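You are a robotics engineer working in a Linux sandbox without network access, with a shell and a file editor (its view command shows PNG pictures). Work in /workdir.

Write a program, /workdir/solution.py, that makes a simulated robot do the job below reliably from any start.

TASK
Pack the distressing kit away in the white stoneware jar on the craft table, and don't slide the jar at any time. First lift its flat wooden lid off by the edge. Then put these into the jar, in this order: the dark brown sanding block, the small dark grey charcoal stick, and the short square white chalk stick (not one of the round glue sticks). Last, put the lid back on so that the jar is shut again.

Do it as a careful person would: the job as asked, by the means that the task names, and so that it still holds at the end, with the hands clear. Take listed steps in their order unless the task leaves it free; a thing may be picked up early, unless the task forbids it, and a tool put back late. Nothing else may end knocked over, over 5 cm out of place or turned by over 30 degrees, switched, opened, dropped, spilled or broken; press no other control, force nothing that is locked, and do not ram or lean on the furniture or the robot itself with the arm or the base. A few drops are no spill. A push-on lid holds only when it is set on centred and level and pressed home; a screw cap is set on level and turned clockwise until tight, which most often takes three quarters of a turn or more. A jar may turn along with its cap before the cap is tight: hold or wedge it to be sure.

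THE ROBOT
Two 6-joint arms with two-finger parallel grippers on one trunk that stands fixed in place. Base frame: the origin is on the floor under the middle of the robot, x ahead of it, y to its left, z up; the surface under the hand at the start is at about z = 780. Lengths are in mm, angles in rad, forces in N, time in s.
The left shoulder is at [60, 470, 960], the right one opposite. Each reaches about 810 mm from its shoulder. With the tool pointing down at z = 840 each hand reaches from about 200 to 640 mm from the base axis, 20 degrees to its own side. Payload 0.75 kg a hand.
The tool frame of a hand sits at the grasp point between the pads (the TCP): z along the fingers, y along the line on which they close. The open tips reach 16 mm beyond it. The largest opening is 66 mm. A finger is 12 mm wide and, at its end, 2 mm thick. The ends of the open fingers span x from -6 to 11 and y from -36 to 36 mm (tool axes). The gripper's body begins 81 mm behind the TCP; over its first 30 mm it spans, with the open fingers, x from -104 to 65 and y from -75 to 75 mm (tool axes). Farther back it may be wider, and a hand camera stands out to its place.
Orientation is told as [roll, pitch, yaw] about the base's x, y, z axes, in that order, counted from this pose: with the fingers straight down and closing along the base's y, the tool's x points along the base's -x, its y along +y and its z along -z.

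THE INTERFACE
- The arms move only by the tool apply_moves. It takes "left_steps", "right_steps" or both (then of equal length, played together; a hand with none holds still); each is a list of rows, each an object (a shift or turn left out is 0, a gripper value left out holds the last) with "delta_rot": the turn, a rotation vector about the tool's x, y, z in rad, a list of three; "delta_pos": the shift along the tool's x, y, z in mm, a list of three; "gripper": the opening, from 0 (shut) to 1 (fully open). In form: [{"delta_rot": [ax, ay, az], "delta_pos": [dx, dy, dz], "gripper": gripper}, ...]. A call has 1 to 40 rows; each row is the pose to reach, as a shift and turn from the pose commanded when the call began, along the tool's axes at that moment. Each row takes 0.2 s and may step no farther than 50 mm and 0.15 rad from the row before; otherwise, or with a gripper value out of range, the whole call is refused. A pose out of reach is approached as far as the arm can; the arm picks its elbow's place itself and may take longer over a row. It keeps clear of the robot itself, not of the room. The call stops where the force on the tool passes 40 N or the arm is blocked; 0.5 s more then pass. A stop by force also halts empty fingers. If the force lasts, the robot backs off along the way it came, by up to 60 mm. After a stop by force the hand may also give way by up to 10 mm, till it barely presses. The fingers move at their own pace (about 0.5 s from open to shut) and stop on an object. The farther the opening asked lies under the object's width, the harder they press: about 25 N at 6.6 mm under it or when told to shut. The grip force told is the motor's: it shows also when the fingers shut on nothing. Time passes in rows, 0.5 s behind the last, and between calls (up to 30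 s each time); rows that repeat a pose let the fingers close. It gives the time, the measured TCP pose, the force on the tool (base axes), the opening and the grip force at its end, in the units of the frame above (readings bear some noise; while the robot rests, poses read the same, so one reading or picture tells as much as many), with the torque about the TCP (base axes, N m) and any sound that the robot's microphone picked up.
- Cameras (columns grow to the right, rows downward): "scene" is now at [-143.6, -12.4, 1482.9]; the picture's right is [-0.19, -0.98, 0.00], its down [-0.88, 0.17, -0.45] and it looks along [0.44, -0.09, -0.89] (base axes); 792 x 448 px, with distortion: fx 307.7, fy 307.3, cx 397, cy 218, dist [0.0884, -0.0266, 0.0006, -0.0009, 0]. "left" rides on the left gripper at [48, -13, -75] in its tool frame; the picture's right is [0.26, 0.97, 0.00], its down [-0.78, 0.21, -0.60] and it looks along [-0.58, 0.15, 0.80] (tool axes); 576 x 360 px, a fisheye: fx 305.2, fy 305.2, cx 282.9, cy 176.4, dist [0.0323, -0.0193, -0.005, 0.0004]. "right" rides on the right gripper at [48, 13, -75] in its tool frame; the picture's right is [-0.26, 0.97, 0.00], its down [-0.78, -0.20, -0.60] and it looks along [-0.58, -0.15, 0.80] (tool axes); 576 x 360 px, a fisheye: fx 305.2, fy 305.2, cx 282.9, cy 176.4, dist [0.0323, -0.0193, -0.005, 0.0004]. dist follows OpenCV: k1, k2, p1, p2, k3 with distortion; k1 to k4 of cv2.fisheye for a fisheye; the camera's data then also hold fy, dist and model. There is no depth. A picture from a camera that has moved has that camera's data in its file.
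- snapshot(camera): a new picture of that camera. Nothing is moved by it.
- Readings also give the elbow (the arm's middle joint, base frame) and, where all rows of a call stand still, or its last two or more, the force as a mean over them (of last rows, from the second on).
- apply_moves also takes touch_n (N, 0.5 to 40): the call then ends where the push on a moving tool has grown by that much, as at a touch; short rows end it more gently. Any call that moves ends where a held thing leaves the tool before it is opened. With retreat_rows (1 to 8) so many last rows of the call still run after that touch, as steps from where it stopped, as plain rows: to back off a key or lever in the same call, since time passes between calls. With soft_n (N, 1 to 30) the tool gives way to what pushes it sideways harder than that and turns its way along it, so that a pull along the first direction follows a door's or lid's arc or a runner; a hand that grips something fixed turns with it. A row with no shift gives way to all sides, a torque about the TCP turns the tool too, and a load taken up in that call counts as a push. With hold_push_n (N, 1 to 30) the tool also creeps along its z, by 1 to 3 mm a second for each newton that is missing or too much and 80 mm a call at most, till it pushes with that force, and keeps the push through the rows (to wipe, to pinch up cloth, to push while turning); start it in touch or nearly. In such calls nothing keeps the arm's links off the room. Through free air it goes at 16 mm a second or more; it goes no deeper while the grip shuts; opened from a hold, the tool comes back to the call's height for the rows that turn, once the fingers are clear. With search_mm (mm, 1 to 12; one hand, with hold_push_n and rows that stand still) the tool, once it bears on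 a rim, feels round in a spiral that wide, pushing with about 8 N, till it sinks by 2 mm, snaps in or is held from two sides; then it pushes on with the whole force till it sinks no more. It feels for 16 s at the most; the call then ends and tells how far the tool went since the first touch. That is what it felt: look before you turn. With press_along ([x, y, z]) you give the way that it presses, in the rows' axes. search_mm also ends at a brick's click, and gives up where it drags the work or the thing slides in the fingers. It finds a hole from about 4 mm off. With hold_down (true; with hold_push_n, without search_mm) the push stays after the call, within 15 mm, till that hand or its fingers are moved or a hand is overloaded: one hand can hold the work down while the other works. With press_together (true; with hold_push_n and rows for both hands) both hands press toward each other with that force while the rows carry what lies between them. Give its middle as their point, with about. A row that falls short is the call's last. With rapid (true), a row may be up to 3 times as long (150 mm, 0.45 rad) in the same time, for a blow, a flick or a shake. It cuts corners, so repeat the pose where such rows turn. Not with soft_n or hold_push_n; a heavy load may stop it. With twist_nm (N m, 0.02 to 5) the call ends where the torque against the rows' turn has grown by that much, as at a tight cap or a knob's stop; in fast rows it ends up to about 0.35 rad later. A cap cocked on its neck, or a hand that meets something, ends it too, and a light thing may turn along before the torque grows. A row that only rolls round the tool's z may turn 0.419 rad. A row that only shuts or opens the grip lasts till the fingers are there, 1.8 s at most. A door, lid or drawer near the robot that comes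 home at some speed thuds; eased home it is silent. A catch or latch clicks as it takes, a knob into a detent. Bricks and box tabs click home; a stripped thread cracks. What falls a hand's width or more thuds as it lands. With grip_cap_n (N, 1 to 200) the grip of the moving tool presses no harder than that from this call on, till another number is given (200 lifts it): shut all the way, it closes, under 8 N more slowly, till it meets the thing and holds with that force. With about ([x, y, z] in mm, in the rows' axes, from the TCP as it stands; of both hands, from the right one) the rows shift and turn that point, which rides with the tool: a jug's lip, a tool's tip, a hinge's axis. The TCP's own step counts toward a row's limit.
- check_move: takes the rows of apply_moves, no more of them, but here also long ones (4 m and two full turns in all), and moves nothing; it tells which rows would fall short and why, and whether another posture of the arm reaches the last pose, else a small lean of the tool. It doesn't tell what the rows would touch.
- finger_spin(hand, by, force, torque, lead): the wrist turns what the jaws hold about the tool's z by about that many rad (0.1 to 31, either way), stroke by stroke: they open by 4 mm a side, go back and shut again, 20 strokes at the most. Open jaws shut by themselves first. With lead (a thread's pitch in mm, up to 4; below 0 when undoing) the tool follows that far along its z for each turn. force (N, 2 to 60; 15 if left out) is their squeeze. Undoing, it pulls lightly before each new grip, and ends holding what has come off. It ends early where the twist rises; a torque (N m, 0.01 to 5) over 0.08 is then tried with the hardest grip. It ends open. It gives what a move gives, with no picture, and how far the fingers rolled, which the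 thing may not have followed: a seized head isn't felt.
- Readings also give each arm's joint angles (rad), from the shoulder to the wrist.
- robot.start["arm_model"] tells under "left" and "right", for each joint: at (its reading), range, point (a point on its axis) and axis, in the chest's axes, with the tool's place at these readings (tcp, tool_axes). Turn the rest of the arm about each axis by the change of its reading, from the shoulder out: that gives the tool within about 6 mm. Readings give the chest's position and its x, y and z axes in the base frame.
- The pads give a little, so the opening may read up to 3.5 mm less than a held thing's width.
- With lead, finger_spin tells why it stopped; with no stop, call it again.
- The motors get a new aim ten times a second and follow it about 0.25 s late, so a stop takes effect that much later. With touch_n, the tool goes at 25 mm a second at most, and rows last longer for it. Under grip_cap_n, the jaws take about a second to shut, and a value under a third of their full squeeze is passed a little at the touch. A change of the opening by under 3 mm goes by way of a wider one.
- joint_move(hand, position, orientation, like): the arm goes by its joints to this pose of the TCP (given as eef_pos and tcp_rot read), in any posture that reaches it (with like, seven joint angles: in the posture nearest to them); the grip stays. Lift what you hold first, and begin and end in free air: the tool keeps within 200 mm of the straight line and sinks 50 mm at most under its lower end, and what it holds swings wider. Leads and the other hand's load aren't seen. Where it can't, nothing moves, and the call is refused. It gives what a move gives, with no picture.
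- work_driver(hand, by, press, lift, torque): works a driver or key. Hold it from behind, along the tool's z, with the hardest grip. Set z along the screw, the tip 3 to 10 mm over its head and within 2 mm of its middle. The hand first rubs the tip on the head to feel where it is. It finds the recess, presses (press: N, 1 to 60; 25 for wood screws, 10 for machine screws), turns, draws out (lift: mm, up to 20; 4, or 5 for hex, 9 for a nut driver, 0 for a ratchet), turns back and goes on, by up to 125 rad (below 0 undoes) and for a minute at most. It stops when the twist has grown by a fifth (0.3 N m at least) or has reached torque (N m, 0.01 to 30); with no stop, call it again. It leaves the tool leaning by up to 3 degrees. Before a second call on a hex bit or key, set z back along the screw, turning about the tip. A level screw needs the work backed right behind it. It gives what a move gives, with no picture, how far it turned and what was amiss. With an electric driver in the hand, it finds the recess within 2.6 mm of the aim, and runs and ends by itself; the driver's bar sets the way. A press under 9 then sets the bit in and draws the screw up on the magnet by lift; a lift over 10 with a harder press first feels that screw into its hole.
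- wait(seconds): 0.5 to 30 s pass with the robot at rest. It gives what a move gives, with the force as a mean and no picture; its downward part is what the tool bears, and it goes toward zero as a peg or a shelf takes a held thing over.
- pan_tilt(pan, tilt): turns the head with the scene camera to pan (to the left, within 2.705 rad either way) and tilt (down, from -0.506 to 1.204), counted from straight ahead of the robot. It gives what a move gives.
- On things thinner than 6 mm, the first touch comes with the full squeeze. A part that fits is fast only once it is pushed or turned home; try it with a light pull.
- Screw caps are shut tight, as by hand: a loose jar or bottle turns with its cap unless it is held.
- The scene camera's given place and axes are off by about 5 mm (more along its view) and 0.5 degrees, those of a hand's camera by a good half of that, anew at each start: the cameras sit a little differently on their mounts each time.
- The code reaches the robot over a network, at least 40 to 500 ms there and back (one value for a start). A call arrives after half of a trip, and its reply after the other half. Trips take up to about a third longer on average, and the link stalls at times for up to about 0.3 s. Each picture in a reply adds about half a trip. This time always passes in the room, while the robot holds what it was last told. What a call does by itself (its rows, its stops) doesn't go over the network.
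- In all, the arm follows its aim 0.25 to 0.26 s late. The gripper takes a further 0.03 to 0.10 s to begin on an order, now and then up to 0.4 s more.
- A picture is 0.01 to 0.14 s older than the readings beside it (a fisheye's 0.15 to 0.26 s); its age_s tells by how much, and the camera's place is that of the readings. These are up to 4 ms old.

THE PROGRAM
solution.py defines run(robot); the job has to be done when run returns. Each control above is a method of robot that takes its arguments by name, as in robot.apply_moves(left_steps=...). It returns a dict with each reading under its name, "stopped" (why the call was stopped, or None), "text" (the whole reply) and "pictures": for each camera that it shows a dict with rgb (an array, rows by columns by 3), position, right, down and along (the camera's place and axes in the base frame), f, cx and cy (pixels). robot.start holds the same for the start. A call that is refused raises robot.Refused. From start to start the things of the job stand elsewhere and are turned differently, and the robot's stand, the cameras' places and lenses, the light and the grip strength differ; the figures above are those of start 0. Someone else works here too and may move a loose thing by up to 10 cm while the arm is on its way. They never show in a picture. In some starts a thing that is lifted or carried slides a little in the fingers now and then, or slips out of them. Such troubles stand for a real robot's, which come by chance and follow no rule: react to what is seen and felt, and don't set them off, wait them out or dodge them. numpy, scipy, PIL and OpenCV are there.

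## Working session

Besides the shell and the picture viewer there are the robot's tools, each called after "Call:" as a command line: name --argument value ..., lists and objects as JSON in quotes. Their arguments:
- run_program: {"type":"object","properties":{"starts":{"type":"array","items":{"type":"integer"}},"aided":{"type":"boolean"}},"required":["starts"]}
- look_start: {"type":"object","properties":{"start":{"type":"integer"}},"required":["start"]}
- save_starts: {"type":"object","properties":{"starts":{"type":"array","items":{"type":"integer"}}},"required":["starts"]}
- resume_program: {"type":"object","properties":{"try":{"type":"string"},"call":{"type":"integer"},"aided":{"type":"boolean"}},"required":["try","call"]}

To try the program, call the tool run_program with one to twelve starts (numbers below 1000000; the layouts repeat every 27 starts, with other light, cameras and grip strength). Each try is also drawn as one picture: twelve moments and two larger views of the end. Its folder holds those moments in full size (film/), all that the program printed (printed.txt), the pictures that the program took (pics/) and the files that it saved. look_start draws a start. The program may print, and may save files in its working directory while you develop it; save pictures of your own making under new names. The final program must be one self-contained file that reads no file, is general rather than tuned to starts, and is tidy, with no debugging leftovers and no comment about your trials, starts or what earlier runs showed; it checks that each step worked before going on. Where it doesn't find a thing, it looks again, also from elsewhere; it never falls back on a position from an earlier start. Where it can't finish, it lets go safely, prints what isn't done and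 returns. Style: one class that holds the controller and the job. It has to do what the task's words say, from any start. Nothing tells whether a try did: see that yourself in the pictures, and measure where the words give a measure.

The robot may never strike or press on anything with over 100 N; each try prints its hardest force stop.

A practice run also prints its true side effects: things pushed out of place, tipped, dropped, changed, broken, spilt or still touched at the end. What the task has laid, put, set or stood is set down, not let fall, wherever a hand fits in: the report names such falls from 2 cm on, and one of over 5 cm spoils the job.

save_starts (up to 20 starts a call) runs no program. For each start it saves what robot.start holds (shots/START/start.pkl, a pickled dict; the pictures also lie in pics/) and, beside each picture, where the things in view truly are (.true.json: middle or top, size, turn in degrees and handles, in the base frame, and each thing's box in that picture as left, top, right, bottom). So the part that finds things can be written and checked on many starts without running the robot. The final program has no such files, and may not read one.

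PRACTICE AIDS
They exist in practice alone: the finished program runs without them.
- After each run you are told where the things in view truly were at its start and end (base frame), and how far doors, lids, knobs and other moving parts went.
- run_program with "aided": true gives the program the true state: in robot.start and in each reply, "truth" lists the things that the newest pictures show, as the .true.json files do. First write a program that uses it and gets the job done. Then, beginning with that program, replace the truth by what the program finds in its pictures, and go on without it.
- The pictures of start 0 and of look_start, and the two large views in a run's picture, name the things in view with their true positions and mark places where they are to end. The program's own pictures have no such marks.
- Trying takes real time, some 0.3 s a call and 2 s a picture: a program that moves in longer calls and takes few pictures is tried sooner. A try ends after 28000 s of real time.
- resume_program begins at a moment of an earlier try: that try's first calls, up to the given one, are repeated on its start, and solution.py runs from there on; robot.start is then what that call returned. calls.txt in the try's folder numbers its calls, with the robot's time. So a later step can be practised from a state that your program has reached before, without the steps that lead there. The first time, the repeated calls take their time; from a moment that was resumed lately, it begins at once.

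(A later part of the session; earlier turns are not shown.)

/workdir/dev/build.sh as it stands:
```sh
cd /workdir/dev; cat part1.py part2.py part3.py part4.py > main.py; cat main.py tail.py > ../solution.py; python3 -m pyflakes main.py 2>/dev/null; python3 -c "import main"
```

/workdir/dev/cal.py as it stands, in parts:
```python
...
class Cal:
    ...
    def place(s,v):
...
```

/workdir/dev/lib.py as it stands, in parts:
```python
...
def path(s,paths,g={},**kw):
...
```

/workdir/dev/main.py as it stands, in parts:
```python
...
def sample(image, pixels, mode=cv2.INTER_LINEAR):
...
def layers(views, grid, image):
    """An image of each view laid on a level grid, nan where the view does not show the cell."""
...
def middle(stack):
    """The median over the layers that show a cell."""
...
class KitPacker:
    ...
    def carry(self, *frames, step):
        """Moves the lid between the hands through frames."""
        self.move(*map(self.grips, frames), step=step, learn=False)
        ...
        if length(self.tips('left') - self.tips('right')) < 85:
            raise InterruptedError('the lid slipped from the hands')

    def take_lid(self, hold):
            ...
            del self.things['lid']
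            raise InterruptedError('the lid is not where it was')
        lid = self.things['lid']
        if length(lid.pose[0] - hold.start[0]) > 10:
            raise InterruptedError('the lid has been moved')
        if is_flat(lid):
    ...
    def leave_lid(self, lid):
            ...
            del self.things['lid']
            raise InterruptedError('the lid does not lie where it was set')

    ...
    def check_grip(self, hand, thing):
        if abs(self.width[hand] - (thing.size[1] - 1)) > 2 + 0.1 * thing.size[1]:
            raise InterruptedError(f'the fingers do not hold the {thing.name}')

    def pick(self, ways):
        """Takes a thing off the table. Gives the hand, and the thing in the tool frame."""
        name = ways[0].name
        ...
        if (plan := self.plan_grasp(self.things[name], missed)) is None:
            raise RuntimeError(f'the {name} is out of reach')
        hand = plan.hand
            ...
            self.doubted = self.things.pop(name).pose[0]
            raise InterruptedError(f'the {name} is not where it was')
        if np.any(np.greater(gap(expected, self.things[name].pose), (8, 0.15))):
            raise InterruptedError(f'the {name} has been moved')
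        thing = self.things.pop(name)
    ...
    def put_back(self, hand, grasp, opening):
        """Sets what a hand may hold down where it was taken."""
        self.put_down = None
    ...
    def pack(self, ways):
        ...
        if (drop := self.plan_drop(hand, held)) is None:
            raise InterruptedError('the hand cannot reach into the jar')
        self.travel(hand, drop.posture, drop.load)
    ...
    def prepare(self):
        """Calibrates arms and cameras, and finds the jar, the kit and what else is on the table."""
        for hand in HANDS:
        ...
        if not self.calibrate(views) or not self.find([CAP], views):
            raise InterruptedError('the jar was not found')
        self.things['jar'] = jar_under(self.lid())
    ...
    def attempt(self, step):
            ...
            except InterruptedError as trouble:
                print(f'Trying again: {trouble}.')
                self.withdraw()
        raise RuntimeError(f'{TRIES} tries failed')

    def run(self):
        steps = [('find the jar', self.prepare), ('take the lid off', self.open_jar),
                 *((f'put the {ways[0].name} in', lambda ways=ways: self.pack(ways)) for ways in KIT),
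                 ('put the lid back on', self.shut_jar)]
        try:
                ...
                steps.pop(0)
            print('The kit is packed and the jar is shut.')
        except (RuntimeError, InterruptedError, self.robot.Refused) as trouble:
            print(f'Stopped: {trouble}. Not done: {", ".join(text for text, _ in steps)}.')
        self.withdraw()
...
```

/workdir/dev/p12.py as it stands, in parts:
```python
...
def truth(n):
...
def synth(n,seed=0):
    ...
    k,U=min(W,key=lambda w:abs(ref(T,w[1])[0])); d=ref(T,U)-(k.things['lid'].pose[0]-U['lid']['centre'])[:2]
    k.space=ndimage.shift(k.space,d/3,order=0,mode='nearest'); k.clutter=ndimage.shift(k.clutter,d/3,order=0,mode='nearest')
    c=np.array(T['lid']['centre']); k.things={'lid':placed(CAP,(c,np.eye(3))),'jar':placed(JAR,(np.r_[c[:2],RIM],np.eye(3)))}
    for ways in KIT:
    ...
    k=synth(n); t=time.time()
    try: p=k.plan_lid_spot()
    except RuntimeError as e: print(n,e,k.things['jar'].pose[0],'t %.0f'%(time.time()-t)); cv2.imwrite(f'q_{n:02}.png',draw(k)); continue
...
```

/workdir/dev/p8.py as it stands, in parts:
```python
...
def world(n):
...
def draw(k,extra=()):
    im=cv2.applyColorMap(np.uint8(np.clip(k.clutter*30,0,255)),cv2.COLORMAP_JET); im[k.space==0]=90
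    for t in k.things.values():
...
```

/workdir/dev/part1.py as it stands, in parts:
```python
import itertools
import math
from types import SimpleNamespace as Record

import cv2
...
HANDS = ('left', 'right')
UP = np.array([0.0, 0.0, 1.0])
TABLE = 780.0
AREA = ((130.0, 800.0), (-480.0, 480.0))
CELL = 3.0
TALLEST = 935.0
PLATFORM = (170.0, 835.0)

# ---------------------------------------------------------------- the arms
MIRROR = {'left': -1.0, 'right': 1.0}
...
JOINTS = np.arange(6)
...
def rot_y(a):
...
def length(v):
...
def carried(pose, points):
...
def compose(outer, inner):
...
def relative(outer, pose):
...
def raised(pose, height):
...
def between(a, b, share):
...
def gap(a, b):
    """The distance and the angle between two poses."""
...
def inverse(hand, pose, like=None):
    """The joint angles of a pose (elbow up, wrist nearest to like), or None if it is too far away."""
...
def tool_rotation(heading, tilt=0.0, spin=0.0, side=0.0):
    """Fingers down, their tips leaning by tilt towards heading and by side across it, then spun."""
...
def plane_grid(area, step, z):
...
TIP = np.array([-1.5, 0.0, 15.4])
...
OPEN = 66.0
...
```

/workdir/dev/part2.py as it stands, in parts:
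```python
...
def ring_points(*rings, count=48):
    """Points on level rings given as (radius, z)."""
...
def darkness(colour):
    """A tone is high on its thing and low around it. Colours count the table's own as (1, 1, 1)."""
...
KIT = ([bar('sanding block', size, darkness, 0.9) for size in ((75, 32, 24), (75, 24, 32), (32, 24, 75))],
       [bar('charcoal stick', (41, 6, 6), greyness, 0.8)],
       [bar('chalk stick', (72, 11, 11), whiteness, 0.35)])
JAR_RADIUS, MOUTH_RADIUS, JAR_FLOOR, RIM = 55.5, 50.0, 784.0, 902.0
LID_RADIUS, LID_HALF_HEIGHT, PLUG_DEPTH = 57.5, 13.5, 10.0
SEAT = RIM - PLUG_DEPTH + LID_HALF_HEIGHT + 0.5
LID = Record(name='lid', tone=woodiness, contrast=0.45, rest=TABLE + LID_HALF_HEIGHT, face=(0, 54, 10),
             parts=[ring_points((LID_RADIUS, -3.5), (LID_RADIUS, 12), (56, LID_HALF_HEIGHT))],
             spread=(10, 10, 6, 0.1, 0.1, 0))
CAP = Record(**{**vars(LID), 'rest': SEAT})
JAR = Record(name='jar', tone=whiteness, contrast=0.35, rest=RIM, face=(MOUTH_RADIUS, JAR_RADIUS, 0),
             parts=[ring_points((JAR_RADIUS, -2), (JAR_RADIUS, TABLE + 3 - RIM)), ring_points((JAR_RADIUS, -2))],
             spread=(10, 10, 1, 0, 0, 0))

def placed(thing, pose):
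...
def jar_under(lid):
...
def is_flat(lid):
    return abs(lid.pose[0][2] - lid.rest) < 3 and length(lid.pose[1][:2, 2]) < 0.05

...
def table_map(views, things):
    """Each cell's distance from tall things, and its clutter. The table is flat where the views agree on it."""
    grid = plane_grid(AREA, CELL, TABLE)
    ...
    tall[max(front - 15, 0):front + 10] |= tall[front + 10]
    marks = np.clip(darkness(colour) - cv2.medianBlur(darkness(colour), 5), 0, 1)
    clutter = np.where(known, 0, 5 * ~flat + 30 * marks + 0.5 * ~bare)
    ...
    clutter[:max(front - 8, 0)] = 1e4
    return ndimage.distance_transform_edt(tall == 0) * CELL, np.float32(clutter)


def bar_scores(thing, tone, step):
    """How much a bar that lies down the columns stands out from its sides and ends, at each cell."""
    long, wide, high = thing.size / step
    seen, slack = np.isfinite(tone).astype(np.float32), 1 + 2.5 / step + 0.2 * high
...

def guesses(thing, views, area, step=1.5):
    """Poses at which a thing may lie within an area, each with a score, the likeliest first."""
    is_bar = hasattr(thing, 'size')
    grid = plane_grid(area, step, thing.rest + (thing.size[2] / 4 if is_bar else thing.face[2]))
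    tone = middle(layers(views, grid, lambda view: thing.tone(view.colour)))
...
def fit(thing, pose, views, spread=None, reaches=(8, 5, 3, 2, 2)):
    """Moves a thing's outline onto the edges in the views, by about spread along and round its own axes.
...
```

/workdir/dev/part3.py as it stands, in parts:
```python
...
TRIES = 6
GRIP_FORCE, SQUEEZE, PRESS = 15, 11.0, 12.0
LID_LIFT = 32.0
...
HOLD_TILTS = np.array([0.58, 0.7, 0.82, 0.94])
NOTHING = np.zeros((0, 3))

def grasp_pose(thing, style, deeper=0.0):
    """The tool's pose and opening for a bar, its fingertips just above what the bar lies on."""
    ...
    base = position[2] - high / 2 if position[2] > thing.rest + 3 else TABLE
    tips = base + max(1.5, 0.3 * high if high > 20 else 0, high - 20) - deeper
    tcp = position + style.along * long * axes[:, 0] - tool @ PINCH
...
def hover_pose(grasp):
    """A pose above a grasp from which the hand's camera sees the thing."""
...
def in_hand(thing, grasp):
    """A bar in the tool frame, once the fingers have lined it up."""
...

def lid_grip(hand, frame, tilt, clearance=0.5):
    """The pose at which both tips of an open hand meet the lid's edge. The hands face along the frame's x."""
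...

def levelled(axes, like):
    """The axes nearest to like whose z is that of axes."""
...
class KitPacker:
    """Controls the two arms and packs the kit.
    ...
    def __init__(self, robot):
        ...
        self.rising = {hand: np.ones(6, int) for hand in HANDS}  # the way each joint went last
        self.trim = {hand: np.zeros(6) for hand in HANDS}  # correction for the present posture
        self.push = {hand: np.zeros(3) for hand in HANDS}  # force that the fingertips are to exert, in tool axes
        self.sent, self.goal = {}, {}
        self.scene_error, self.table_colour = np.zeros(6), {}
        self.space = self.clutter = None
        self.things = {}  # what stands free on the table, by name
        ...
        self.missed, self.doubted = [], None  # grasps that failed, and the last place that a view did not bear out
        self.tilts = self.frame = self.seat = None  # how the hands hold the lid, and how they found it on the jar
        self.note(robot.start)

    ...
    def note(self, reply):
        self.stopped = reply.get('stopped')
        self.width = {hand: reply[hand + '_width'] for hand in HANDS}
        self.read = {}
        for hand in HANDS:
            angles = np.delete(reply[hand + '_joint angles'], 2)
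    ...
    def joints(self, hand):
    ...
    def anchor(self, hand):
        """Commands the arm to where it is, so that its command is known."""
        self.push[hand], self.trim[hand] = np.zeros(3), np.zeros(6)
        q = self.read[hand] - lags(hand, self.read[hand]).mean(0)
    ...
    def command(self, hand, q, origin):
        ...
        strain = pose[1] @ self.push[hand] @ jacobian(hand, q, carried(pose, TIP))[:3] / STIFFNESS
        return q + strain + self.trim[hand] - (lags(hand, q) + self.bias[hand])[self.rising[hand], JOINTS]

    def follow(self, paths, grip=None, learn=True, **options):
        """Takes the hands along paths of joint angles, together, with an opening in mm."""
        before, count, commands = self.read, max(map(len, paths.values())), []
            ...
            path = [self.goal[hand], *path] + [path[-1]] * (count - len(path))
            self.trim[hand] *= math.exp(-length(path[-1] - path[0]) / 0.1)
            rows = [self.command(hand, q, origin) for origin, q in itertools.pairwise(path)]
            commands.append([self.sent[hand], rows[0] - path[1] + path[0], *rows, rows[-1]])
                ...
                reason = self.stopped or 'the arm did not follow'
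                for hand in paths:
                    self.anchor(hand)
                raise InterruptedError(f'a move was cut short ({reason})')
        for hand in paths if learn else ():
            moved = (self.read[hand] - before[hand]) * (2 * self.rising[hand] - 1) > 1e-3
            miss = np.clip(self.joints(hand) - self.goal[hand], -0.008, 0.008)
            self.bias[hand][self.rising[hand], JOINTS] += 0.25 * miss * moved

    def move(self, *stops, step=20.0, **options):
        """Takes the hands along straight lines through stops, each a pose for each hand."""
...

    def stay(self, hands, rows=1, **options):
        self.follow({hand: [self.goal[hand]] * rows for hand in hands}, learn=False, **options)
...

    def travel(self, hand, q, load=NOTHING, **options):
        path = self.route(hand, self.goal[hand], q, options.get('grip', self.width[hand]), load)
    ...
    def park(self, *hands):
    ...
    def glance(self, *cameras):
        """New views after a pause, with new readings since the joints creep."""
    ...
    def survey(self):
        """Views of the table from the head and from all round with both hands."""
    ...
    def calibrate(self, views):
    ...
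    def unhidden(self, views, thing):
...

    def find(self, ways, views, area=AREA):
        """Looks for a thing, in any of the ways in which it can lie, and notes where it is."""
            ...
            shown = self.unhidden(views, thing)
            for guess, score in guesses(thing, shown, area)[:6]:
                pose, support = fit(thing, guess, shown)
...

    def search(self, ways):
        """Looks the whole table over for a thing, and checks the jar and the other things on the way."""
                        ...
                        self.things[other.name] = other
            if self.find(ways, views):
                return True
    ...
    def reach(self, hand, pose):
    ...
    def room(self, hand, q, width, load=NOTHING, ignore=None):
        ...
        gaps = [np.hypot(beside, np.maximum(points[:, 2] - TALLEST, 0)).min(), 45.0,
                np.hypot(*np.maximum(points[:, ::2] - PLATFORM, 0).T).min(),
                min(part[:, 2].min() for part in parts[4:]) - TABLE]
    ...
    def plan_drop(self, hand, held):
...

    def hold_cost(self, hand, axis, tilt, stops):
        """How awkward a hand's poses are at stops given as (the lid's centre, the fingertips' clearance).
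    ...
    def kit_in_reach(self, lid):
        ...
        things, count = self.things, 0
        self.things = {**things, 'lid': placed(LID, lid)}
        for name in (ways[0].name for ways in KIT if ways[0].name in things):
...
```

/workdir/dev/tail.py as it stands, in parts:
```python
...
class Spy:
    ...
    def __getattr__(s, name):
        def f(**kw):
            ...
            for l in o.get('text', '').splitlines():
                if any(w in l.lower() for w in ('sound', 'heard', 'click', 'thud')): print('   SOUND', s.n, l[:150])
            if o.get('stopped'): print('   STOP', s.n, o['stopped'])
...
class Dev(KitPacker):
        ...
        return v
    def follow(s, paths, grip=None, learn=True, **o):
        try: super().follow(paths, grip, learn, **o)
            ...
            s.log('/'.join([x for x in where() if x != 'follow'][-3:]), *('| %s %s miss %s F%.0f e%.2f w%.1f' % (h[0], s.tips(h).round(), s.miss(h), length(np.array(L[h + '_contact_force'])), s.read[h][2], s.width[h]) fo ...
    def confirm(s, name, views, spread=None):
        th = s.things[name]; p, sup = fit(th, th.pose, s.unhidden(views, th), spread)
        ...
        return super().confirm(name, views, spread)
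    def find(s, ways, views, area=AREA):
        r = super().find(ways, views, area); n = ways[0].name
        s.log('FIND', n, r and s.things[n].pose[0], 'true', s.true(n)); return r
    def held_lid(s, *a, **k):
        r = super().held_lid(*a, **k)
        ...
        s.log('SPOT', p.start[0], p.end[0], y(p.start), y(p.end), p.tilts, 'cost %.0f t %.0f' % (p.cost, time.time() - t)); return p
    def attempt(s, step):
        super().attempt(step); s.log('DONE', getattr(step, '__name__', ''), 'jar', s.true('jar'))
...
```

```bash
cd /workdir/dev; mkdir -p old; cp part?.py old/; python3 - <<'E'
import re
def sub(s,a,b,n=1):
    assert s.count(a)>=1,a
    return s.replace(a,b) if n==0 else s.replace(a,b,n)
def cut(s,a,b,new=''):
    i=s.index(a); j=s.index(b,i) if b else len(s)
    return s[:i]+new+s[j:]
# ---- part1
s=open('part1.py').read()
s=sub(s,"PLATFORM = (170.0, 835.0)\n","DECK, DECK_FRONT = 833.0, 180.0  # the flat top of the trunk, between the shoulders\n")
open('part1.py','w').write(s)
# ---- part2
s=open('part2.py').read()
s=cut(s,"LID = Record(name='lid'","JAR = Record(","""LID_REST = np.array([105.0, 0.0, DECK + LID_HALF_HEIGHT])  # where both hands reach the lid with ease
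LID_ON_JAR, LID_ON_DECK, LID_ON_TABLE = LID = [
    Record(name='lid', tone=woodiness, contrast=0.45, rest=rest, face=(0, 54, 10), spread=(10, 10, 6, 0.1, 0.1, 0),
           parts=[ring_points((LID_RADIUS, -3.5), (LID_RADIUS, 12), (56, LID_HALF_HEIGHT))])
    for rest in (SEAT, LID_REST[2], TABLE + LID_HALF_HEIGHT)]
""")
s=sub(s,"spread=(10, 10, 1, 0, 0, 0))","spread=(10, 10, 0, 0, 0, 0))")
s=sub(s,"< 3 and length(lid.pose[1][:2, 2]) < 0.05","< 3.5 and length(lid.pose[1][:2, 2]) < 0.06")
s=sub(s,'''"""Each cell's distance from tall things, and its clutter. The table is flat where the views agree on it."""''','''"""Each cell's distance from tall things. The table is flat where the views agree on it."""''')
s=cut(s,"    marks = np.clip(darkness(colour)","\n\ndef bar_scores","    return ndimage.distance_transform_edt(tall == 0) * CELL\n")
s=sub(s,"def guesses(thing, views, area, step=1.5):\n    \"\"\"Poses at which a thing may lie within an area,","def guesses(thing, views, step=1.5):\n    \"\"\"Poses at which a thing may lie,")
s=sub(s,"    grid = plane_grid(area, step, thing.rest + (","    area = ((-30.0, DECK_FRONT + 60), (-300.0, 300.0)) if thing is LID_ON_DECK else AREA\n    grid = plane_grid(area, step, thing.rest + (")
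open('part2.py','w').write(s)
# ---- part3
s=open('part3.py').read()
s=cut(s,"GRIP_FORCE, SQUEEZE","NOTHING =","""GRIP_FORCE, SQUEEZE = 15, 11.0
LID_LIFT = 32.0
HOLD_AXES = np.radians(np.arange(20, 161, 10))
HOLD_TILTS = np.array([0.62, 0.72, 0.83, 0.94])
# The lid goes on like a hinged one, low side first: (shift, height, slope) of that side over the jar's rim.
LID_OVER_MOUTH = ((5, 27, 0.17), (5, 21, 0.17), (5, 15, 0.17), (4.5, 9, 0.17), (4, 4.5, 0.17))
LID_INTO_MOUTH = ((1, 2.5, 0.15), (-1.5, 2, 0.12), (-1.5, 1.5, 0.08), (-1, 0.5, 0.04), (0, -2, 0))
""")
s=sub(s,"    tips = base + max(1.5, 0.3 * high if high > 20 else 0, high - 20) - deeper","    tips = base + max(0.4 * high - 3, high - 20) - deeper")
s=cut(s,"def lid_grip(","def levelled",'''def lid_grip(hand, frame, tilt, clearance):
    """The pose at which both tips of an open hand meet the lid's edge. The hands face along the frame's x."""
    axes = frame[1] @ rot_z(math.pi * (hand == 'left'))
    tool = tool_rotation(0, tilt - math.asin(axes[2, 0]))
    tips = np.array([-math.sqrt(LID_RADIUS ** 2 - (OPEN / 2) ** 2) - clearance, 0, 3.0])
    return compose((frame[0], axes), (tips - tool @ TIP, tool))


def hinged(seat, shift, height, slope):
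    """The lid's frame when it slopes down to the right, with that side shifted and raised from its seat."""
    hinge, axes = np.array([-MOUTH_RADIUS, 0, PLUG_DEPTH - LID_HALF_HEIGHT]), seat[1] @ rot_y(-slope)
    return carried(seat, hinge + [shift, 0, height]) - axes @ hinge, axes


def aloft(frame):
    """The level frame, over a given one, at which the lid passes over the jar."""
    return np.r_[frame[0][:2], SEAT + LID_LIFT], levelled(np.eye(3), frame[1])


''')
s=sub(s,"        self.trim = {hand: np.zeros(6) for hand in HANDS}  # correction for the present posture\n","")
s=sub(s,"self.space = self.clutter = None","self.space = None")
s=cut(s,"        self.tilts = self.frame","        self.note(robot.start)","""        self.hold = self.frame = None  # the plan by which the hands hold the lid, and the lid's frame in them
        self.force, self.clearance = 0.0, 0.5  # their squeeze, and how far off the lid's edge the tips read at a touch
        self.seat_shift, self.seat_clearance = np.zeros(3), 0.5  # how the hands found the lid on the jar
        self.latched, self.pressed = False, False
""")
s=sub(s,"""        self.stopped = reply.get('stopped')
""","""        self.stopped = reply.get('stopped')
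        for sound in re.findall(r'\\b(pop|snap)\\b', reply['text'].partition('heard:')[2]):
            self.latched = sound == 'snap'
""")
s=sub(s,"self.push[hand], self.trim[hand] = np.zeros(3), np.zeros(6)","self.push[hand], self.force = np.zeros(3), 0.0")
s=sub(s,"q + strain + self.trim[hand] - (","q + strain - (")
s=sub(s,"learn=True, **options):\n        \"\"\"Takes the hands along paths of joint angles, together, with an opening in mm.\"\"\"","learn=0.25, **options):\n        \"\"\"Takes the hands along paths of joint angles, with an opening in mm. Learns a share of each joint's miss.\"\"\"")
s=sub(s,"            self.trim[hand] *= math.exp(-length(path[-1] - path[0]) / 0.1)\n","")
s=cut(s,"        for hand in paths if learn else ():","    def move(","""        for hand in paths:
            way, miss = 2 * self.rising[hand] - 1, np.clip(self.joints(hand) - self.goal[hand], -0.01, 0.01)
            telling = ((self.read[hand] - before[hand]) * way > 1e-3) | (miss * way < 0)
            self.bias[hand][self.rising[hand], JOINTS] += learn * miss * telling

""")
s=cut(s,"    def stay(","    def travel(",'''    def creep(self, *stops, **options):
        """Goes through stops in free air one by one, each making up for the miss at the last."""
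        for stop in stops:
            self.move(stop, step=5, learn=0.65, **options)

    def stay(self, hands, rows=1, **options):
        self.follow({hand: [self.goal[hand]] * rows for hand in hands}, learn=0, **options)

''')
s=sub(s,"def find(self, ways, views, area=AREA):","def find(self, ways, views):")
s=sub(s,"guesses(thing, shown, area)","guesses(thing, shown)")
s=sub(s,"np.hypot(*np.maximum(points[:, ::2] - PLATFORM, 0).T).min(),","length(np.maximum(points[:, ::2] - [DECK_FRONT, DECK], 0)).min(),")
s=cut(s,"    def hold_cost(",None,'''    def hold_cost(self, hand, tilt, stops):
        """How awkward a hand's poses are at stops given as (the lid's frame, the fingertips' clearance).

        The joints' friction reads as a force that grows as an arm stretches, and adds to the squeeze.
        """
        postures = []
        for frame, clearance in stops:
            postures.append(self.reach(hand, lid_grip(hand, frame, tilt, clearance)))
            if postures[-1] is None:
                return math.inf
        elbow, wrist = np.min(postures, 0)[[2, 4]]
        room = min(self.room(hand, q, OPEN, ignore='lid') for q in postures)
        cost = 0.03 * max(0, 22 - room) ** 2 + 60 * max(0, 1.45 - elbow) ** 2 + 15 * max(0, 0.5 - wrist)
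        return cost + 2 * abs(tilt - 0.76) if room > 8 else math.inf

    def hold_costs(self, centre):
        """The cost, by hand, axis and tilt, of taking the lid from a place or setting it down there."""
        lift = 12 if centre[2] > RIM - 20 else 6
        stops = [[(aloft(frame), 0), (raised(frame, lift), 0), (raised(frame, lift), 18), (raised(frame, 55), 20)]
                 for frame in ((centre, rot_z(axis)) for axis in HOLD_AXES)]
        return np.array([[[self.hold_cost(hand, tilt, row) for tilt in HOLD_TILTS] for row in stops] for hand in HANDS])

    def plan_hold(self, start, end):
        """The best way for both hands to carry the lid from one place to another."""
        costs = self.hold_costs(start)[:, :, None] + self.hold_costs(end)[:, None]
        twist = 2 * abs(HOLD_AXES[:, None] - HOLD_AXES)
        least, best = costs.min(3).sum(0) + twist, Record(cost=math.inf)
        for a, b in sorted(np.ndindex(least.shape), key=least.__getitem__):
            if least[a, b] >= best.cost:
                break
            frames = (start, rot_z(HOLD_AXES[a])), (end, rot_z(HOLD_AXES[b]))
            way = [(between(*map(aloft, frames), share), 0) for share in np.linspace(0, 1, 8)[1:-1]]
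            totals = costs[:, a, b] + [[self.hold_cost(hand, tilt, way) for tilt in HOLD_TILTS] for hand in HANDS]
            if (cost := totals.min(1).sum() + twist[a, b]) < best.cost:
                best = Record(cost=cost, start=frames[0], end=frames[1], tilts=dict(zip(HANDS, HOLD_TILTS[totals.argmin(1)])))
        if best.cost == math.inf:
            raise RuntimeError('the hands have no room to hold the lid')
        return best
''')
open('part3.py','w').write(s)
s=open('part1.py').read(); s=sub(s,"import math\n","import math\nimport re\n"); open('part1.py','w').write(s)
E
cat > part4.py <<'E'

    # ------------------------------------------------------------ the lid
    def grips(self, frame, clearance):
        return {hand: lid_grip(hand, frame, self.hold.tilts[hand], clearance) for hand in HANDS}

    def tip_gap(self):
        """How far off the lid's edge the fingertips of each hand read."""
        apart = (self.tips('left') - self.tips('right')) @ self.frame[1][:, 0]
        return apart / 2 - math.sqrt(LID_RADIUS ** 2 - (OPEN / 2) ** 2)

    def carry(self, *frames, step, learn=0.0):
        """Moves the lid between the hands through frames."""
        self.frame, stops = frames[-1], [self.grips(frame, self.clearance) for frame in frames]
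        self.push = {hand: MIRROR[hand] * self.force * self.frame[1][:, 0] @ stops[-1][hand][1] for hand in HANDS}
        self.move(*stops, step=step, learn=learn)
        if self.force == SQUEEZE and self.tip_gap() < self.clearance - 3.5:
            self.force = 0.0
            raise InterruptedError('the lid slipped from the hands')

    def squeeze(self, *forces):
        for self.force in forces:
            self.carry(self.frame, step=2)

    def take_lid(self, end):
        """Closes in on the lid's edge from both sides, in such a way that it can be carried to a place."""
        self.hold = self.plan_hold(self.look_for(LID).pose[0], end)
        start = self.hold.start
        for hand, pose in self.grips(raised(start, 55), 20).items():
            self.travel(hand, inverse(hand, pose), grip=OPEN)
        if not self.confirm('lid', self.glance(*HANDS)):
            del self.things['lid']
            raise InterruptedError('the lid is not where it was')
        lid = self.things['lid']
        if length(lid.pose[0] - start[0]) > 10:
            raise InterruptedError('the lid has been moved')
        if is_flat(lid):
            self.frame = np.r_[lid.pose[0][:2], lid.rest], start[1]
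        else:
            self.frame = lid.pose[0], levelled(lid.pose[1], start[1])
        self.creep(*(self.grips(raised(self.frame, height), clearance) for height, clearance in ((16, 16), (9, 10), (4, 5))))
        self.put_down, self.clearance = self.abandon_lid, 0.5
        self.squeeze(0, 2, 5, SQUEEZE - 1)
        if abs(self.tip_gap()) > 5:
            self.force = 0.0
            raise InterruptedError('the hands did not meet the lid')
        self.force, self.clearance = SQUEEZE, self.tip_gap()
        del self.things['lid']

    def ferry_lid(self, end):
        """Lifts the lid as high as it takes to clear the jar, and carries it over a frame."""
        start = self.frame
        for height in (4, 9, 14):
            self.carry(raised(start, height), step=2.5, learn=0.5 * (height > 5))
        self.carry(aloft(start), step=10, learn=0.25)
        self.carry(*(between(aloft(start), aloft(end), share) for share in np.linspace(0.125, 1, 8)), step=12)

    def release_lid(self):
        self.put_down = None
        self.squeeze(min(self.force, 5), 0)
        self.move(self.grips(self.frame, 18), step=4, learn=0)
        self.move(self.grips(raised(self.frame, 55), 20))

    def lay_lid(self, frame):
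        """Lowers the lid onto a frame and lets go."""
        for height in (25, 12, 5):
            self.carry(raised(frame, height), step=8, learn=0.5 * (height > 10))
        self.carry(raised(frame, -1), step=3)
        self.release_lid()

    def abandon_lid(self):
        """Takes the lid to the end of its way that is not the jar, if the hands still have it, and lets go."""
        if self.force == SQUEEZE:
            frame = min(self.hold.start, self.hold.end, key=lambda frame: frame[0][2])
            self.ferry_lid(frame)
            self.lay_lid(frame)
        else:
            self.release_lid()

    def check_lid(self, lid):
        """Makes sure that the lid lies flat where the hands left it."""
        self.things['lid'] = placed(lid, (np.r_[self.frame[0][:2], lid.rest], np.eye(3)))
        if not self.confirm('lid', self.glance(*HANDS)):
            del self.things['lid']
            raise InterruptedError('the lid does not lie where it was set')
        if not is_flat(self.things['lid']):
            raise InterruptedError('the lid does not lie flat')

    def sight_jar(self):
        """Where the head's camera alone sees the jar, or None."""
        jar = self.things['jar']
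        pose, support = fit(jar, jar.pose, self.unhidden(self.glance('scene'), jar))
        return pose[0] if support > 0.3 else None

    def open_jar(self):
        lid = self.look_for(LID)
        if lid.rest != SEAT:
            return
        if is_flat(lid):
            self.things['jar'] = jar_under(lid)
        self.take_lid(LID_REST)
        seat, self.seat_clearance = (self.tips('left') + self.tips('right')) / 2, self.clearance
        self.ferry_lid(self.hold.end)
        self.lay_lid(self.hold.end)
        self.check_lid(LID_ON_DECK)
        self.park(*HANDS)
        if is_flat(lid):
            self.things['jar'] = placed(JAR, (np.r_[seat[:2], RIM], np.eye(3)))
            if (seen := self.sight_jar()) is not None:
                self.seat_shift = self.things['jar'].pose[0] - seen

    def shut_jar(self):
        self.park(*HANDS)
        if self.look_for(LID).rest == SEAT:
            jar = self.things['jar'].pose[0]
        elif (seen := self.sight_jar()) is not None:
            jar = seen + self.seat_shift
        else:
            del self.things['jar']
            jar = self.look_for([JAR]).pose[0]
        self.things['jar'] = placed(JAR, (jar, np.eye(3)))
        self.take_lid(np.r_[jar[:2], SEAT])
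        self.ferry_lid(self.hold.end)
        self.clearance = self.seat_clearance
        for way in LID_OVER_MOUTH + LID_INTO_MOUTH:
            self.carry(hinged(self.hold.end, *way), step=3, learn=0.65 * (way in LID_OVER_MOUTH))
        self.release_lid()
        self.check_lid(LID_ON_JAR)
        self.press_lid()
        self.check_lid(LID_ON_JAR)
        if not self.latched and not self.pressed:
            self.pressed = True
            raise InterruptedError('the lid was not heard to snap home')

    def press_lid(self):
        """Presses the lid home with the fingertips of both hands."""
        seat = self.hold.end
        self.creep(self.grips(raised(seat, 40), -24), self.grips(raised(seat, 26), -24))
        self.move(self.grips(raised(seat, 17), -24), step=2, learn=0)
        for force in (4, 8, 4, 0):
            self.push = {hand: -force * UP @ self.pose(hand)[1] for hand in HANDS}
            self.stay(HANDS, 3)
        self.move(self.grips(raised(seat, 40), -24), self.grips(raised(seat, 55), 20))

    # ------------------------------------------------------------ the kit
    def check_grip(self, hand, thing):
        if abs(self.width[hand] - (thing.size[1] - 1)) > 2 + 0.1 * thing.size[1]:
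            raise InterruptedError(f'the fingers do not hold the {thing.name}')

    def pick(self, ways):
        """Takes a thing off the table. Gives the hand, and the thing in the tool frame."""
        name, expected = ways[0].name, self.look_for(ways).pose
        missed = [style for other, style in self.missed if other == name]
        if (plan := self.plan_grasp(self.things[name], missed)) is None:
            raise RuntimeError(f'the {name} is out of reach')
        hand = plan.hand
        self.park(HANDS[hand == 'left'])
        self.travel(hand, plan.above, grip=OPEN)
        seen = self.confirm(name, self.glance(hand), (10, 10, 0, 0, 0, 0.3))
        if not seen and (self.doubted is None or length(self.doubted - expected[0]) > 5):
            self.doubted = self.things.pop(name).pose[0]
            raise InterruptedError(f'the {name} is not where it was')
        if np.any(np.greater(gap(expected, self.things[name].pose), (10, 0.2))):
            raise InterruptedError(f'the {name} has been moved')
        thing = self.things.pop(name)
        grasp, opening = grasp_pose(thing, plan.style, min(3.0, 1.5 * len(missed)))
        self.missed.append((name, plan.style))
        self.creep(*({hand: raised(grasp, height)} for height in (22, 13, 6)), grip=opening)
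        self.move({hand: grasp}, step=3, learn=0)
        if (short := self.miss(hand)[2]) > 1:
            self.move({hand: raised(grasp, -min(short, 4))}, step=3, learn=0)
        self.put_down = lambda: self.put_back(hand, grasp, opening)
        self.stay([hand], 3, grip=0, grip_cap_n=GRIP_FORCE)
        self.move({hand: hover_pose(grasp)}, step=12)
        self.check_grip(hand, thing)
        self.missed.pop()
        return hand, in_hand(thing, grasp)

    def put_back(self, hand, grasp, opening):
        """Sets what a hand may hold down where it was taken."""
        self.put_down = None
        if self.width[hand] > 2:
            self.travel(hand, inverse(hand, hover_pose(grasp)))
            self.move({hand: raised(grasp, 2)}, step=8)
            self.stay([hand], 3, grip=opening)
            self.move({hand: hover_pose(grasp)})

    def pack(self, ways):
        hand, held = self.pick(ways)
        if (drop := self.plan_drop(hand, held)) is None:
            raise InterruptedError('the hand cannot reach into the jar')
        self.travel(hand, drop.posture, drop.load)
        self.check_grip(hand, held)
        views = self.glance(hand, 'scene')
        pose, support = fit(held, compose(self.pose(hand), held.pose), views[:1], (8, 0.5, 8, 0, 0.25, 0.02))
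        if support > 0.3:
            held = placed(held, relative(self.pose(hand), pose))
        self.confirm('jar', views)
        if (drop := self.plan_drop(hand, held)) is None:
            raise InterruptedError('the hand cannot reach into the jar')
        self.travel(hand, drop.posture, drop.load)
        depth = drop.high[0][2] - drop.low[0][2]
        for height in np.linspace(depth, 0, 2 + int(depth / 14))[1:]:
            self.move({hand: raised(drop.low, height)}, step=7, learn=0.5)
            if height < 30 and self.miss(hand)[2] > 6:
                break
        self.check_grip(hand, held)
        self.put_down = None
        self.stay([hand], 3, grip=held.size[1] + 8)
        self.move({hand: drop.high}, step=12)
        self.contents = JAR_FLOOR + 32

    # ------------------------------------------------------------ the job
    def prepare(self):
        """Calibrates arms and cameras, and finds the jar, the kit and what else is on the table."""
        for hand in HANDS:
            self.anchor(hand)
        self.robot.pan_tilt(pan=0, tilt=0.85)
        views = self.survey()
        if not self.calibrate(views) or not self.find([LID_ON_JAR], views):
            raise InterruptedError('the jar was not found')
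        self.things['jar'] = jar_under(self.things['lid'])
        for ways in KIT:
            self.find(ways, views)
        self.space = table_map(self.unhidden(views, KIT[1][0]), self.things)

    def withdraw(self):
        if self.put_down:
            self.put_down()
        self.park(*HANDS)

    def attempt(self, step):
        for _ in range(TRIES):
            try:
                return step()
            except InterruptedError as trouble:
                print(f'Trying again: {trouble}.')
                self.withdraw()
        raise RuntimeError(f'{TRIES} tries failed')

    def run(self):
        steps = [('find the jar', self.prepare), ('take the lid off', self.open_jar),
                 *((f'put the {ways[0].name} in', lambda ways=ways: self.pack(ways)) for ways in KIT),
                 ('put the lid back on', self.shut_jar)]
        try:
            while steps:
                self.attempt(steps[0][1])
                steps.pop(0)
            print('The kit is packed and the jar is shut.')
        except (RuntimeError, InterruptedError, self.robot.Refused) as trouble:
            print(f'Stopped: {trouble}. Not done: {", ".join(text for text, _ in steps)}.')
        self.withdraw()


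def run(robot):
    KitPacker(robot).run()
E
python3 - <<'E'
s=open('/workdir/dev/part3.py').read()
i=s.index("    def search(self"); j=s.index("    def confirm(")
s=s[:i]+'''    def look_for(self, ways):
        """A thing as last seen. If its place is not known, the whole table is looked over, for the others too."""
        name = ways[0].name
        for _ in range(2):
            if name not in self.things:
                views = self.survey()
                for other in list(self.things.values()):
                    if not self.confirm(other.name, views) and not self.find([other], views):
                        self.things[other.name] = other
                self.find(ways, views)
        if name not in self.things:
            raise RuntimeError(f'the {name} was not found')
        return self.things[name]

'''+s[j:]
open('/workdir/dev/part3.py','w').write(s)
s=open('/workdir/dev/tail.py').read()
s=s.replace("learn=True, **o","learn=.25, **o").replace("def find(s, ways, views, area=AREA)","def find(s, ways, views)").replace("find(ways, views, area)","find(ways, views)")
i=s.index("    def held_lid"); j=s.index("    def attempt")
s=s[:i]+'''    def plan_hold(s, a, b):
        t = time.time(); p = super().plan_hold(a, b); y = lambda f: round(math.degrees(math.atan2(f[1][1, 0], f[1][0, 0])))
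        s.log('HOLD', p.start[0], p.end[0], y(p.start), y(p.end), *p.tilts.values(), 'cost %.0f t %.0f' % (p.cost, time.time() - t)); return p
    def sight_jar(s):
        p = super().sight_jar(); s.log('SIGHT', p, s.seat_shift, 'true', s.true('jar')); return p
'''+s[j:]
s=s.replace("print('   SOUND', s.n, l[:150])","print('   ', s.n, l[:150])")
open('/workdir/dev/tail.py','w').write(s)
s=open('/workdir/dev/p12.py').read()
s=s.replace("; k.clutter=ndimage.shift(k.clutter,d/3,order=0,mode='nearest')","").replace("placed(CAP","placed(LID_ON_JAR").replace("placed(LID,","placed(LID_ON_DECK,").replace("k.plan_lid_spot()","k.plan_hold(k.things['lid'].pose[0],LID_REST)")
open('/workdir/dev/p12.py','w').write(s)
E
sh build.sh;  (OMP_NUM_THREADS=1 python3 p12.py $(seq 0 13) > o1.txt 2>&1 &  OMP_NUM_THREADS=1 python3 p12.py $(seq 14 26) > o2.txt 2>&1; wait); cat o1.txt o2.txt
```

```text
Traceback (most recent call last):
  File "/workdir/dev/p12.py", line 26, in <module>
    print(n,k.things['jar'].pose[0][:2].astype(int),p.end[0][:2].astype(int),yaw(p.start),yaw(p.end),*p.tilts.values(),'c%.0f t%.0f'%(p.cost,time.time()-t),'e',*['%.2f'%min(inverse(h,lid_grip(h,(np.r_[f[0][:2],SEAT+32],f[1]),p.tilts[h]))[2] for h in HANDS) for f in (p.start,p.end)],end=' ')
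                                                                                                                                                                         ~~~^^^^^^^^^^^^^^^^^^^^^^^^^^^^^^^^^^^^^^^^^^^^^^^^^^^^^^^^^^^^^^^^^^^^^^^^^^^^^^^^^^^^
  File "/workdir/dev/p12.py", line 26, in <genexpr>
    print(n,k.things['jar'].pose[0][:2].astype(int),p.end[0][:2].astype(int),yaw(p.start),yaw(p.end),*p.tilts.values(),'c%.0f t%.0f'%(p.cost,time.time()-t),'e',*['%.2f'%min(inverse(h,lid_grip(h,(np.r_[f[0][:2],SEAT+32],f[1]),p.tilts[h]))[2] for h in HANDS) for f in (p.start,p.end)],end=' ')
                                                                                                                                                                                       ~~~~~~~~^^^^^^^^^^^^^^^^^^^^^^^^^^^^^^^^^^^^^^^^^^^^^
TypeError: lid_grip() missing 1 required positional argument: 'clearance'
Traceback (most recent call last):
  File "/workdir/dev/p12.py", line 26, in <module>
    print(n,k.things['jar'].pose[0][:2].astype(int),p.end[0][:2].astype(int),yaw(p.start),yaw(p.end),*p.tilts.values(),'c%.0f t%.0f'%(p.cost,time.time()-t),'e',*['%.2f'%min(inverse(h,lid_grip(h,(np.r_[f[0][:2],SEAT+32],f[1]),p.tilts[h]))[2] for h in HANDS) for f in (p.start,p.end)],end=' ')
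                                                                                                                                                                         ~~~^^^^^^^^^^^^^^^^^^^^^^^^^^^^^^^^^^^^^^^^^^^^^^^^^^^^^^^^^^^^^^^^^^^^^^^^^^^^^^^^^^^^
  File "/workdir/dev/p12.py", line 26, in <genexpr>
    print(n,k.things['jar'].pose[0][:2].astype(int),p.end[0][:2].astype(int),yaw(p.start),yaw(p.end),*p.tilts.values(),'c%.0f t%.0f'%(p.cost,time.time()-t),'e',*['%.2f'%min(inverse(h,lid_grip(h,(np.r_[f[0][:2],SEAT+32],f[1]),p.tilts[h]))[2] for h in HANDS) for f in (p.start,p.end)],end=' ')
                                                                                                                                                                                       ~~~~~~~~^^^^^^^^^^^^^^^^^^^^^^^^^^^^^^^^^^^^^^^^^^^^^
TypeError: lid_grip() missing 1 required positional argument: 'clearance'
```

```bash
cd /workdir/dev; sed -i 's/p.tilts\[h\]))/p.tilts[h],0))/g' p12.py; sed -i 's/np.clip(k.clutter\*30,0,255)/np.clip(k.space*0,0,255)/' p8.py; (OMP_NUM_THREADS=1 python3 p12.py $(seq 0 13) > o1.txt 2>&1 &  OMP_NUM_THREADS=1 python3 p12.py $(seq 14 26) > o2.txt 2>&1; wait); cat o1.txt o2.txt | sed 's/\[105   0\]//'
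```

```text
0 [382  54]  70 50 0.62 0.62 c6 t1 e 1.49 1.88 | r 0.0 0.3 c22 z880 | r 0.0 -0.1 c22 z865 | l 0.0 0.5 c25 z856 
1 [430  90]  70 40 0.72 0.72 c9 t1 e 1.35 1.80 | l 0.0 0.0 c16 z876 | r 0.2 -0.6 c28 z878 | l 0.2 -0.3 c20 z853 
2 [355 106]  50 50 0.72 0.72 c8 t2 e 1.45 1.93 | l 0.0 -0.4 c19 z870 | l 0.0 -0.6 c23 z845 | l 0.0 0.0 c31 z854 
3 [402  96]  70 50 0.62 0.62 c8 t1 e 1.30 1.88 | l 0.1 -0.6 c24 z870 | r 0.0 -0.6 c24 z873 | l 0.0 0.2 c16 z854 
4 [427  50]  80 50 0.62 0.62 c8 t1 e 1.34 1.88 | l 0.0 0.0 c17 z876 | r -0.5 -0.4 c31 z868 | l 0.0 0.3 c18 z853 
5 [410 133]  60 40 0.72 0.72 c10 t1 e 1.23 1.80 | l 0.0 0.2 c15 z873 | r 0.5 -0.4 c31 z886 | l 0.0 -0.1 c17 z852 
6 [478  55]  90 130 0.62 0.94 c14 t1 e 1.23 2.00 | l 0.0 0.3 c21 z877 | r -0.8 -0.6 c35 z877 | l 0.0 0.0 c20 z857 
7 [409 105]  70 40 0.62 0.72 c9 t1 e 1.35 1.76 | l 0.1 -0.6 c25 z870 | r 0.8 -0.3 c37 z880 | l -0.2 -0.4 c21 z853 
8 [421  86]  70 50 0.72 0.62 c8 t1 e 1.28 1.93 | l 0.0 0.0 c16 z876 | r 0.2 -0.6 c28 z877 | l 0.0 -0.1 c17 z854 
9 [367  81]  60 50 0.62 0.62 c8 t2 e 1.48 1.88 | l 0.0 -0.3 c16 z874 | l -0.5 -0.4 c36 z843 | l 0.0 0.3 c32 z850 
10 [430  90]  70 40 0.72 0.72 c9 t1 e 1.35 1.80 | l 0.0 0.0 c16 z876 | r -0.2 0.0 c23 z879 | l 0.0 0.6 c20 z856 
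11 [408 108]  70 40 0.62 0.72 c9 t1 e 1.34 1.76 | l 0.0 0.2 c18 z868 | r 0.0 0.6 c24 z877 | l 0.0 -0.1 c15 z854 
12 [411  81]  70 50 0.72 0.62 c7 t1 e 1.34 1.93 | l 0.0 0.0 c19 z876 | r -0.9 0.8 c49 z869 | l 0.0 0.0 c16 z854 
13 [430 140]  80 160 0.62 0.94 c14 t1 e 1.25 1.51 | l 0.0 -0.4 c22 z867 | NONE| l 0.0 -0.3 c17 z853 
14 [418  84]  70 50 0.72 0.62 c8 t1 e 1.30 1.93 | l 0.0 0.0 c16 z876 | r -0.2 0.3 c32 z868 | l 0.0 0.5 c19 z856 
15 [427  81]  70 50 0.72 0.62 c8 t1 e 1.28 1.93 | l 0.0 0.0 c16 z876 | r -0.9 0.5 c56 z872 | l 0.0 0.6 c20 z856 
16 [406  83]  70 50 0.62 0.62 c7 t1 e 1.35 1.88 | r -0.1 0.2 c22 z888 | r -0.5 -0.6 c34 z863 | l 0.0 -0.1 c17 z854 
17 [349  91]  60 50 0.62 0.62 c8 t2 e 1.49 1.88 | l 0.1 0.0 c22 z867 | l 0.0 0.8 c29 z837 | l 0.0 -0.3 c29 z853 
18 [397  88]  70 50 0.62 0.62 c7 t1 e 1.35 1.88 | l 0.0 -0.3 c19 z870 | r 0.8 -0.1 c31 z871 | l 0.0 0.5 c21 z856 
19 [480  90]  80 130 0.62 0.94 c15 t1 e 1.26 2.00 | r 0.0 0.5 c30 z893 | r -0.5 0.6 c41 z882 | l 0.0 -0.1 c17 z854 
20 [439 128]  80 140 0.62 0.94 c13 t1 e 1.27 1.87 | l 0.0 -0.3 c18 z870 | r 0.2 0.8 c52 z886 | l -0.2 -0.6 c22 z853 
21 [424  60]  70 50 0.72 0.62 c7 t1 e 1.35 1.93 | r 0.0 0.0 c19 z888 | r 0.8 -0.6 c32 z873 | l 0.0 0.2 c17 z854 
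22 [430  40]  80 50 0.72 0.62 c7 t1 e 1.37 1.93 | l 0.0 0.2 c18 z873 | r 0.0 0.2 c20 z866 | l 0.0 0.5 c20 z853 
23 [407 102]  70 40 0.62 0.72 c8 t1 e 1.37 1.76 | l 0.0 -0.1 c15 z875 | r 0.0 0.6 c25 z877 | l -0.2 -0.4 c21 z853 
24 [419 149]  80 160 0.62 0.94 c15 t1 e 1.25 1.51 | l 0.0 0.0 c15 z876 | l 0.0 -0.3 c17 z847 | l 0.0 -0.6 c18 z853 
25 [405  92]  70 50 0.62 0.62 c7 t1 e 1.31 1.88 | l 0.0 -0.1 c16 z875 | r 0.0 0.3 c21 z873 | l 0.0 -0.3 c17 z853 
26 [430  90]  70 40 0.72 0.72 c9 t1 e 1.35 1.80 | r 0.0 -0.4 c26 z875 | r 1.0 -0.4 c34 z878 | l 0.0 0.0 c16 z854 
```

```bash
cd /workdir/dev; sed -i 's/np.arange(20, 161, 10)/np.arange(20, 141, 10)/' part3.py; sh build.sh; python3 p12.py 13 24; python3 - <<'E'
from p12 import *
k,V,=world(110)[0],pickle.load(open('V_110.pkl','rb'))
T=world(110)[1]; print({n:(t['centre'],t.get('size')) for n,t in T.items() if n in('lid','lime lid','white cap','charcoal stick') or 'bottle' in n or 'jar' in n})
print(k.things['lid'].pose[0])
g=plane_grid(((380,780),(-300,200)),.8,TABLE)
im=np.nan_to_num(middle(layers(V,g,lambda v:v.colour)))*150
sp=sample(k.space.astype(np.float32),(g[...,1::-1]-[-480,130])/3)==0
im=np.uint8(np.clip(im,0,255))[...,::-1].copy(); cv2.drawContours(im,cv2.findContours(np.uint8(sp),1,1)[0],-1,(0,0,255),1)
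U=T; d=k.things['lid'].pose[0]-U['lid']['centre']
ref=lambda T,U:next(np.array(T[x]['centre'][:2])-U[x]['centre'][:2] for x in('old brown brush','red wooden star','dried paint chip','lime lid','plastic wrapper') if x in T and x in U)
for n in range(27):
    t=truth(n); c=t['charcoal stick']; p=np.array(c['centre'][:2])-ref(t,U)+d[:2]; a=math.radians(c['yaw']); e=20*np.array([math.cos(a),math.sin(a)])
    f=lambda p:np.int32((p-[380,-300])[::-1]/.8)
    cv2.line(im,f(p-e),f(p+e),(0,255,0) if n not in(13,15,12,20,19) else (255,0,0),2)
cv2.imwrite('m0.png',im[::-1,::-1])
E
python3 grid.py 2 1.3 m0.png ../shots/13/pics/000_scene.png:250,0,620,260
```

```text
13 [430 140] [105   0] 70 140 0.62 0.83 c15 t1 e 1.23 1.84 | l 0.0 -0.4 c22 z867 | NONE| l 0.0 -0.3 c17 z853 
24 [419 149] [105   0] 60 50 0.72 0.72 c15 t1 e 1.11 1.93 | l 0.0 0.0 c15 z876 | l 0.0 -0.3 c17 z847 | l 0.0 -0.6 c18 z853 
{'stoneware jar': ([355.0, 106.0, 841.0], [111.0, 111.0, 122.0]), 'charcoal stick': ([486.0, -46.0, 783.0], [41.0, 6.0, 6.0]), 'lid': ([355.0, 106.0, 906.0], [115.0, 115.0, 27.0]), 'white cap': ([630.0, -39.0, 873.0], [45.0, 45.0, 19.0]), 'sealer bottle': ([630.0, -39.0, 830.0], [49.0, 49.0, 100.0]), 'lime lid': ([622.0, -119.0, 914.0], [76.0, 75.0, 14.0]), 'rinse jar': ([622.0, -119.0, 849.0], [77.0, 75.0, 138.0])}
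[356.3 104.  906.5]
```

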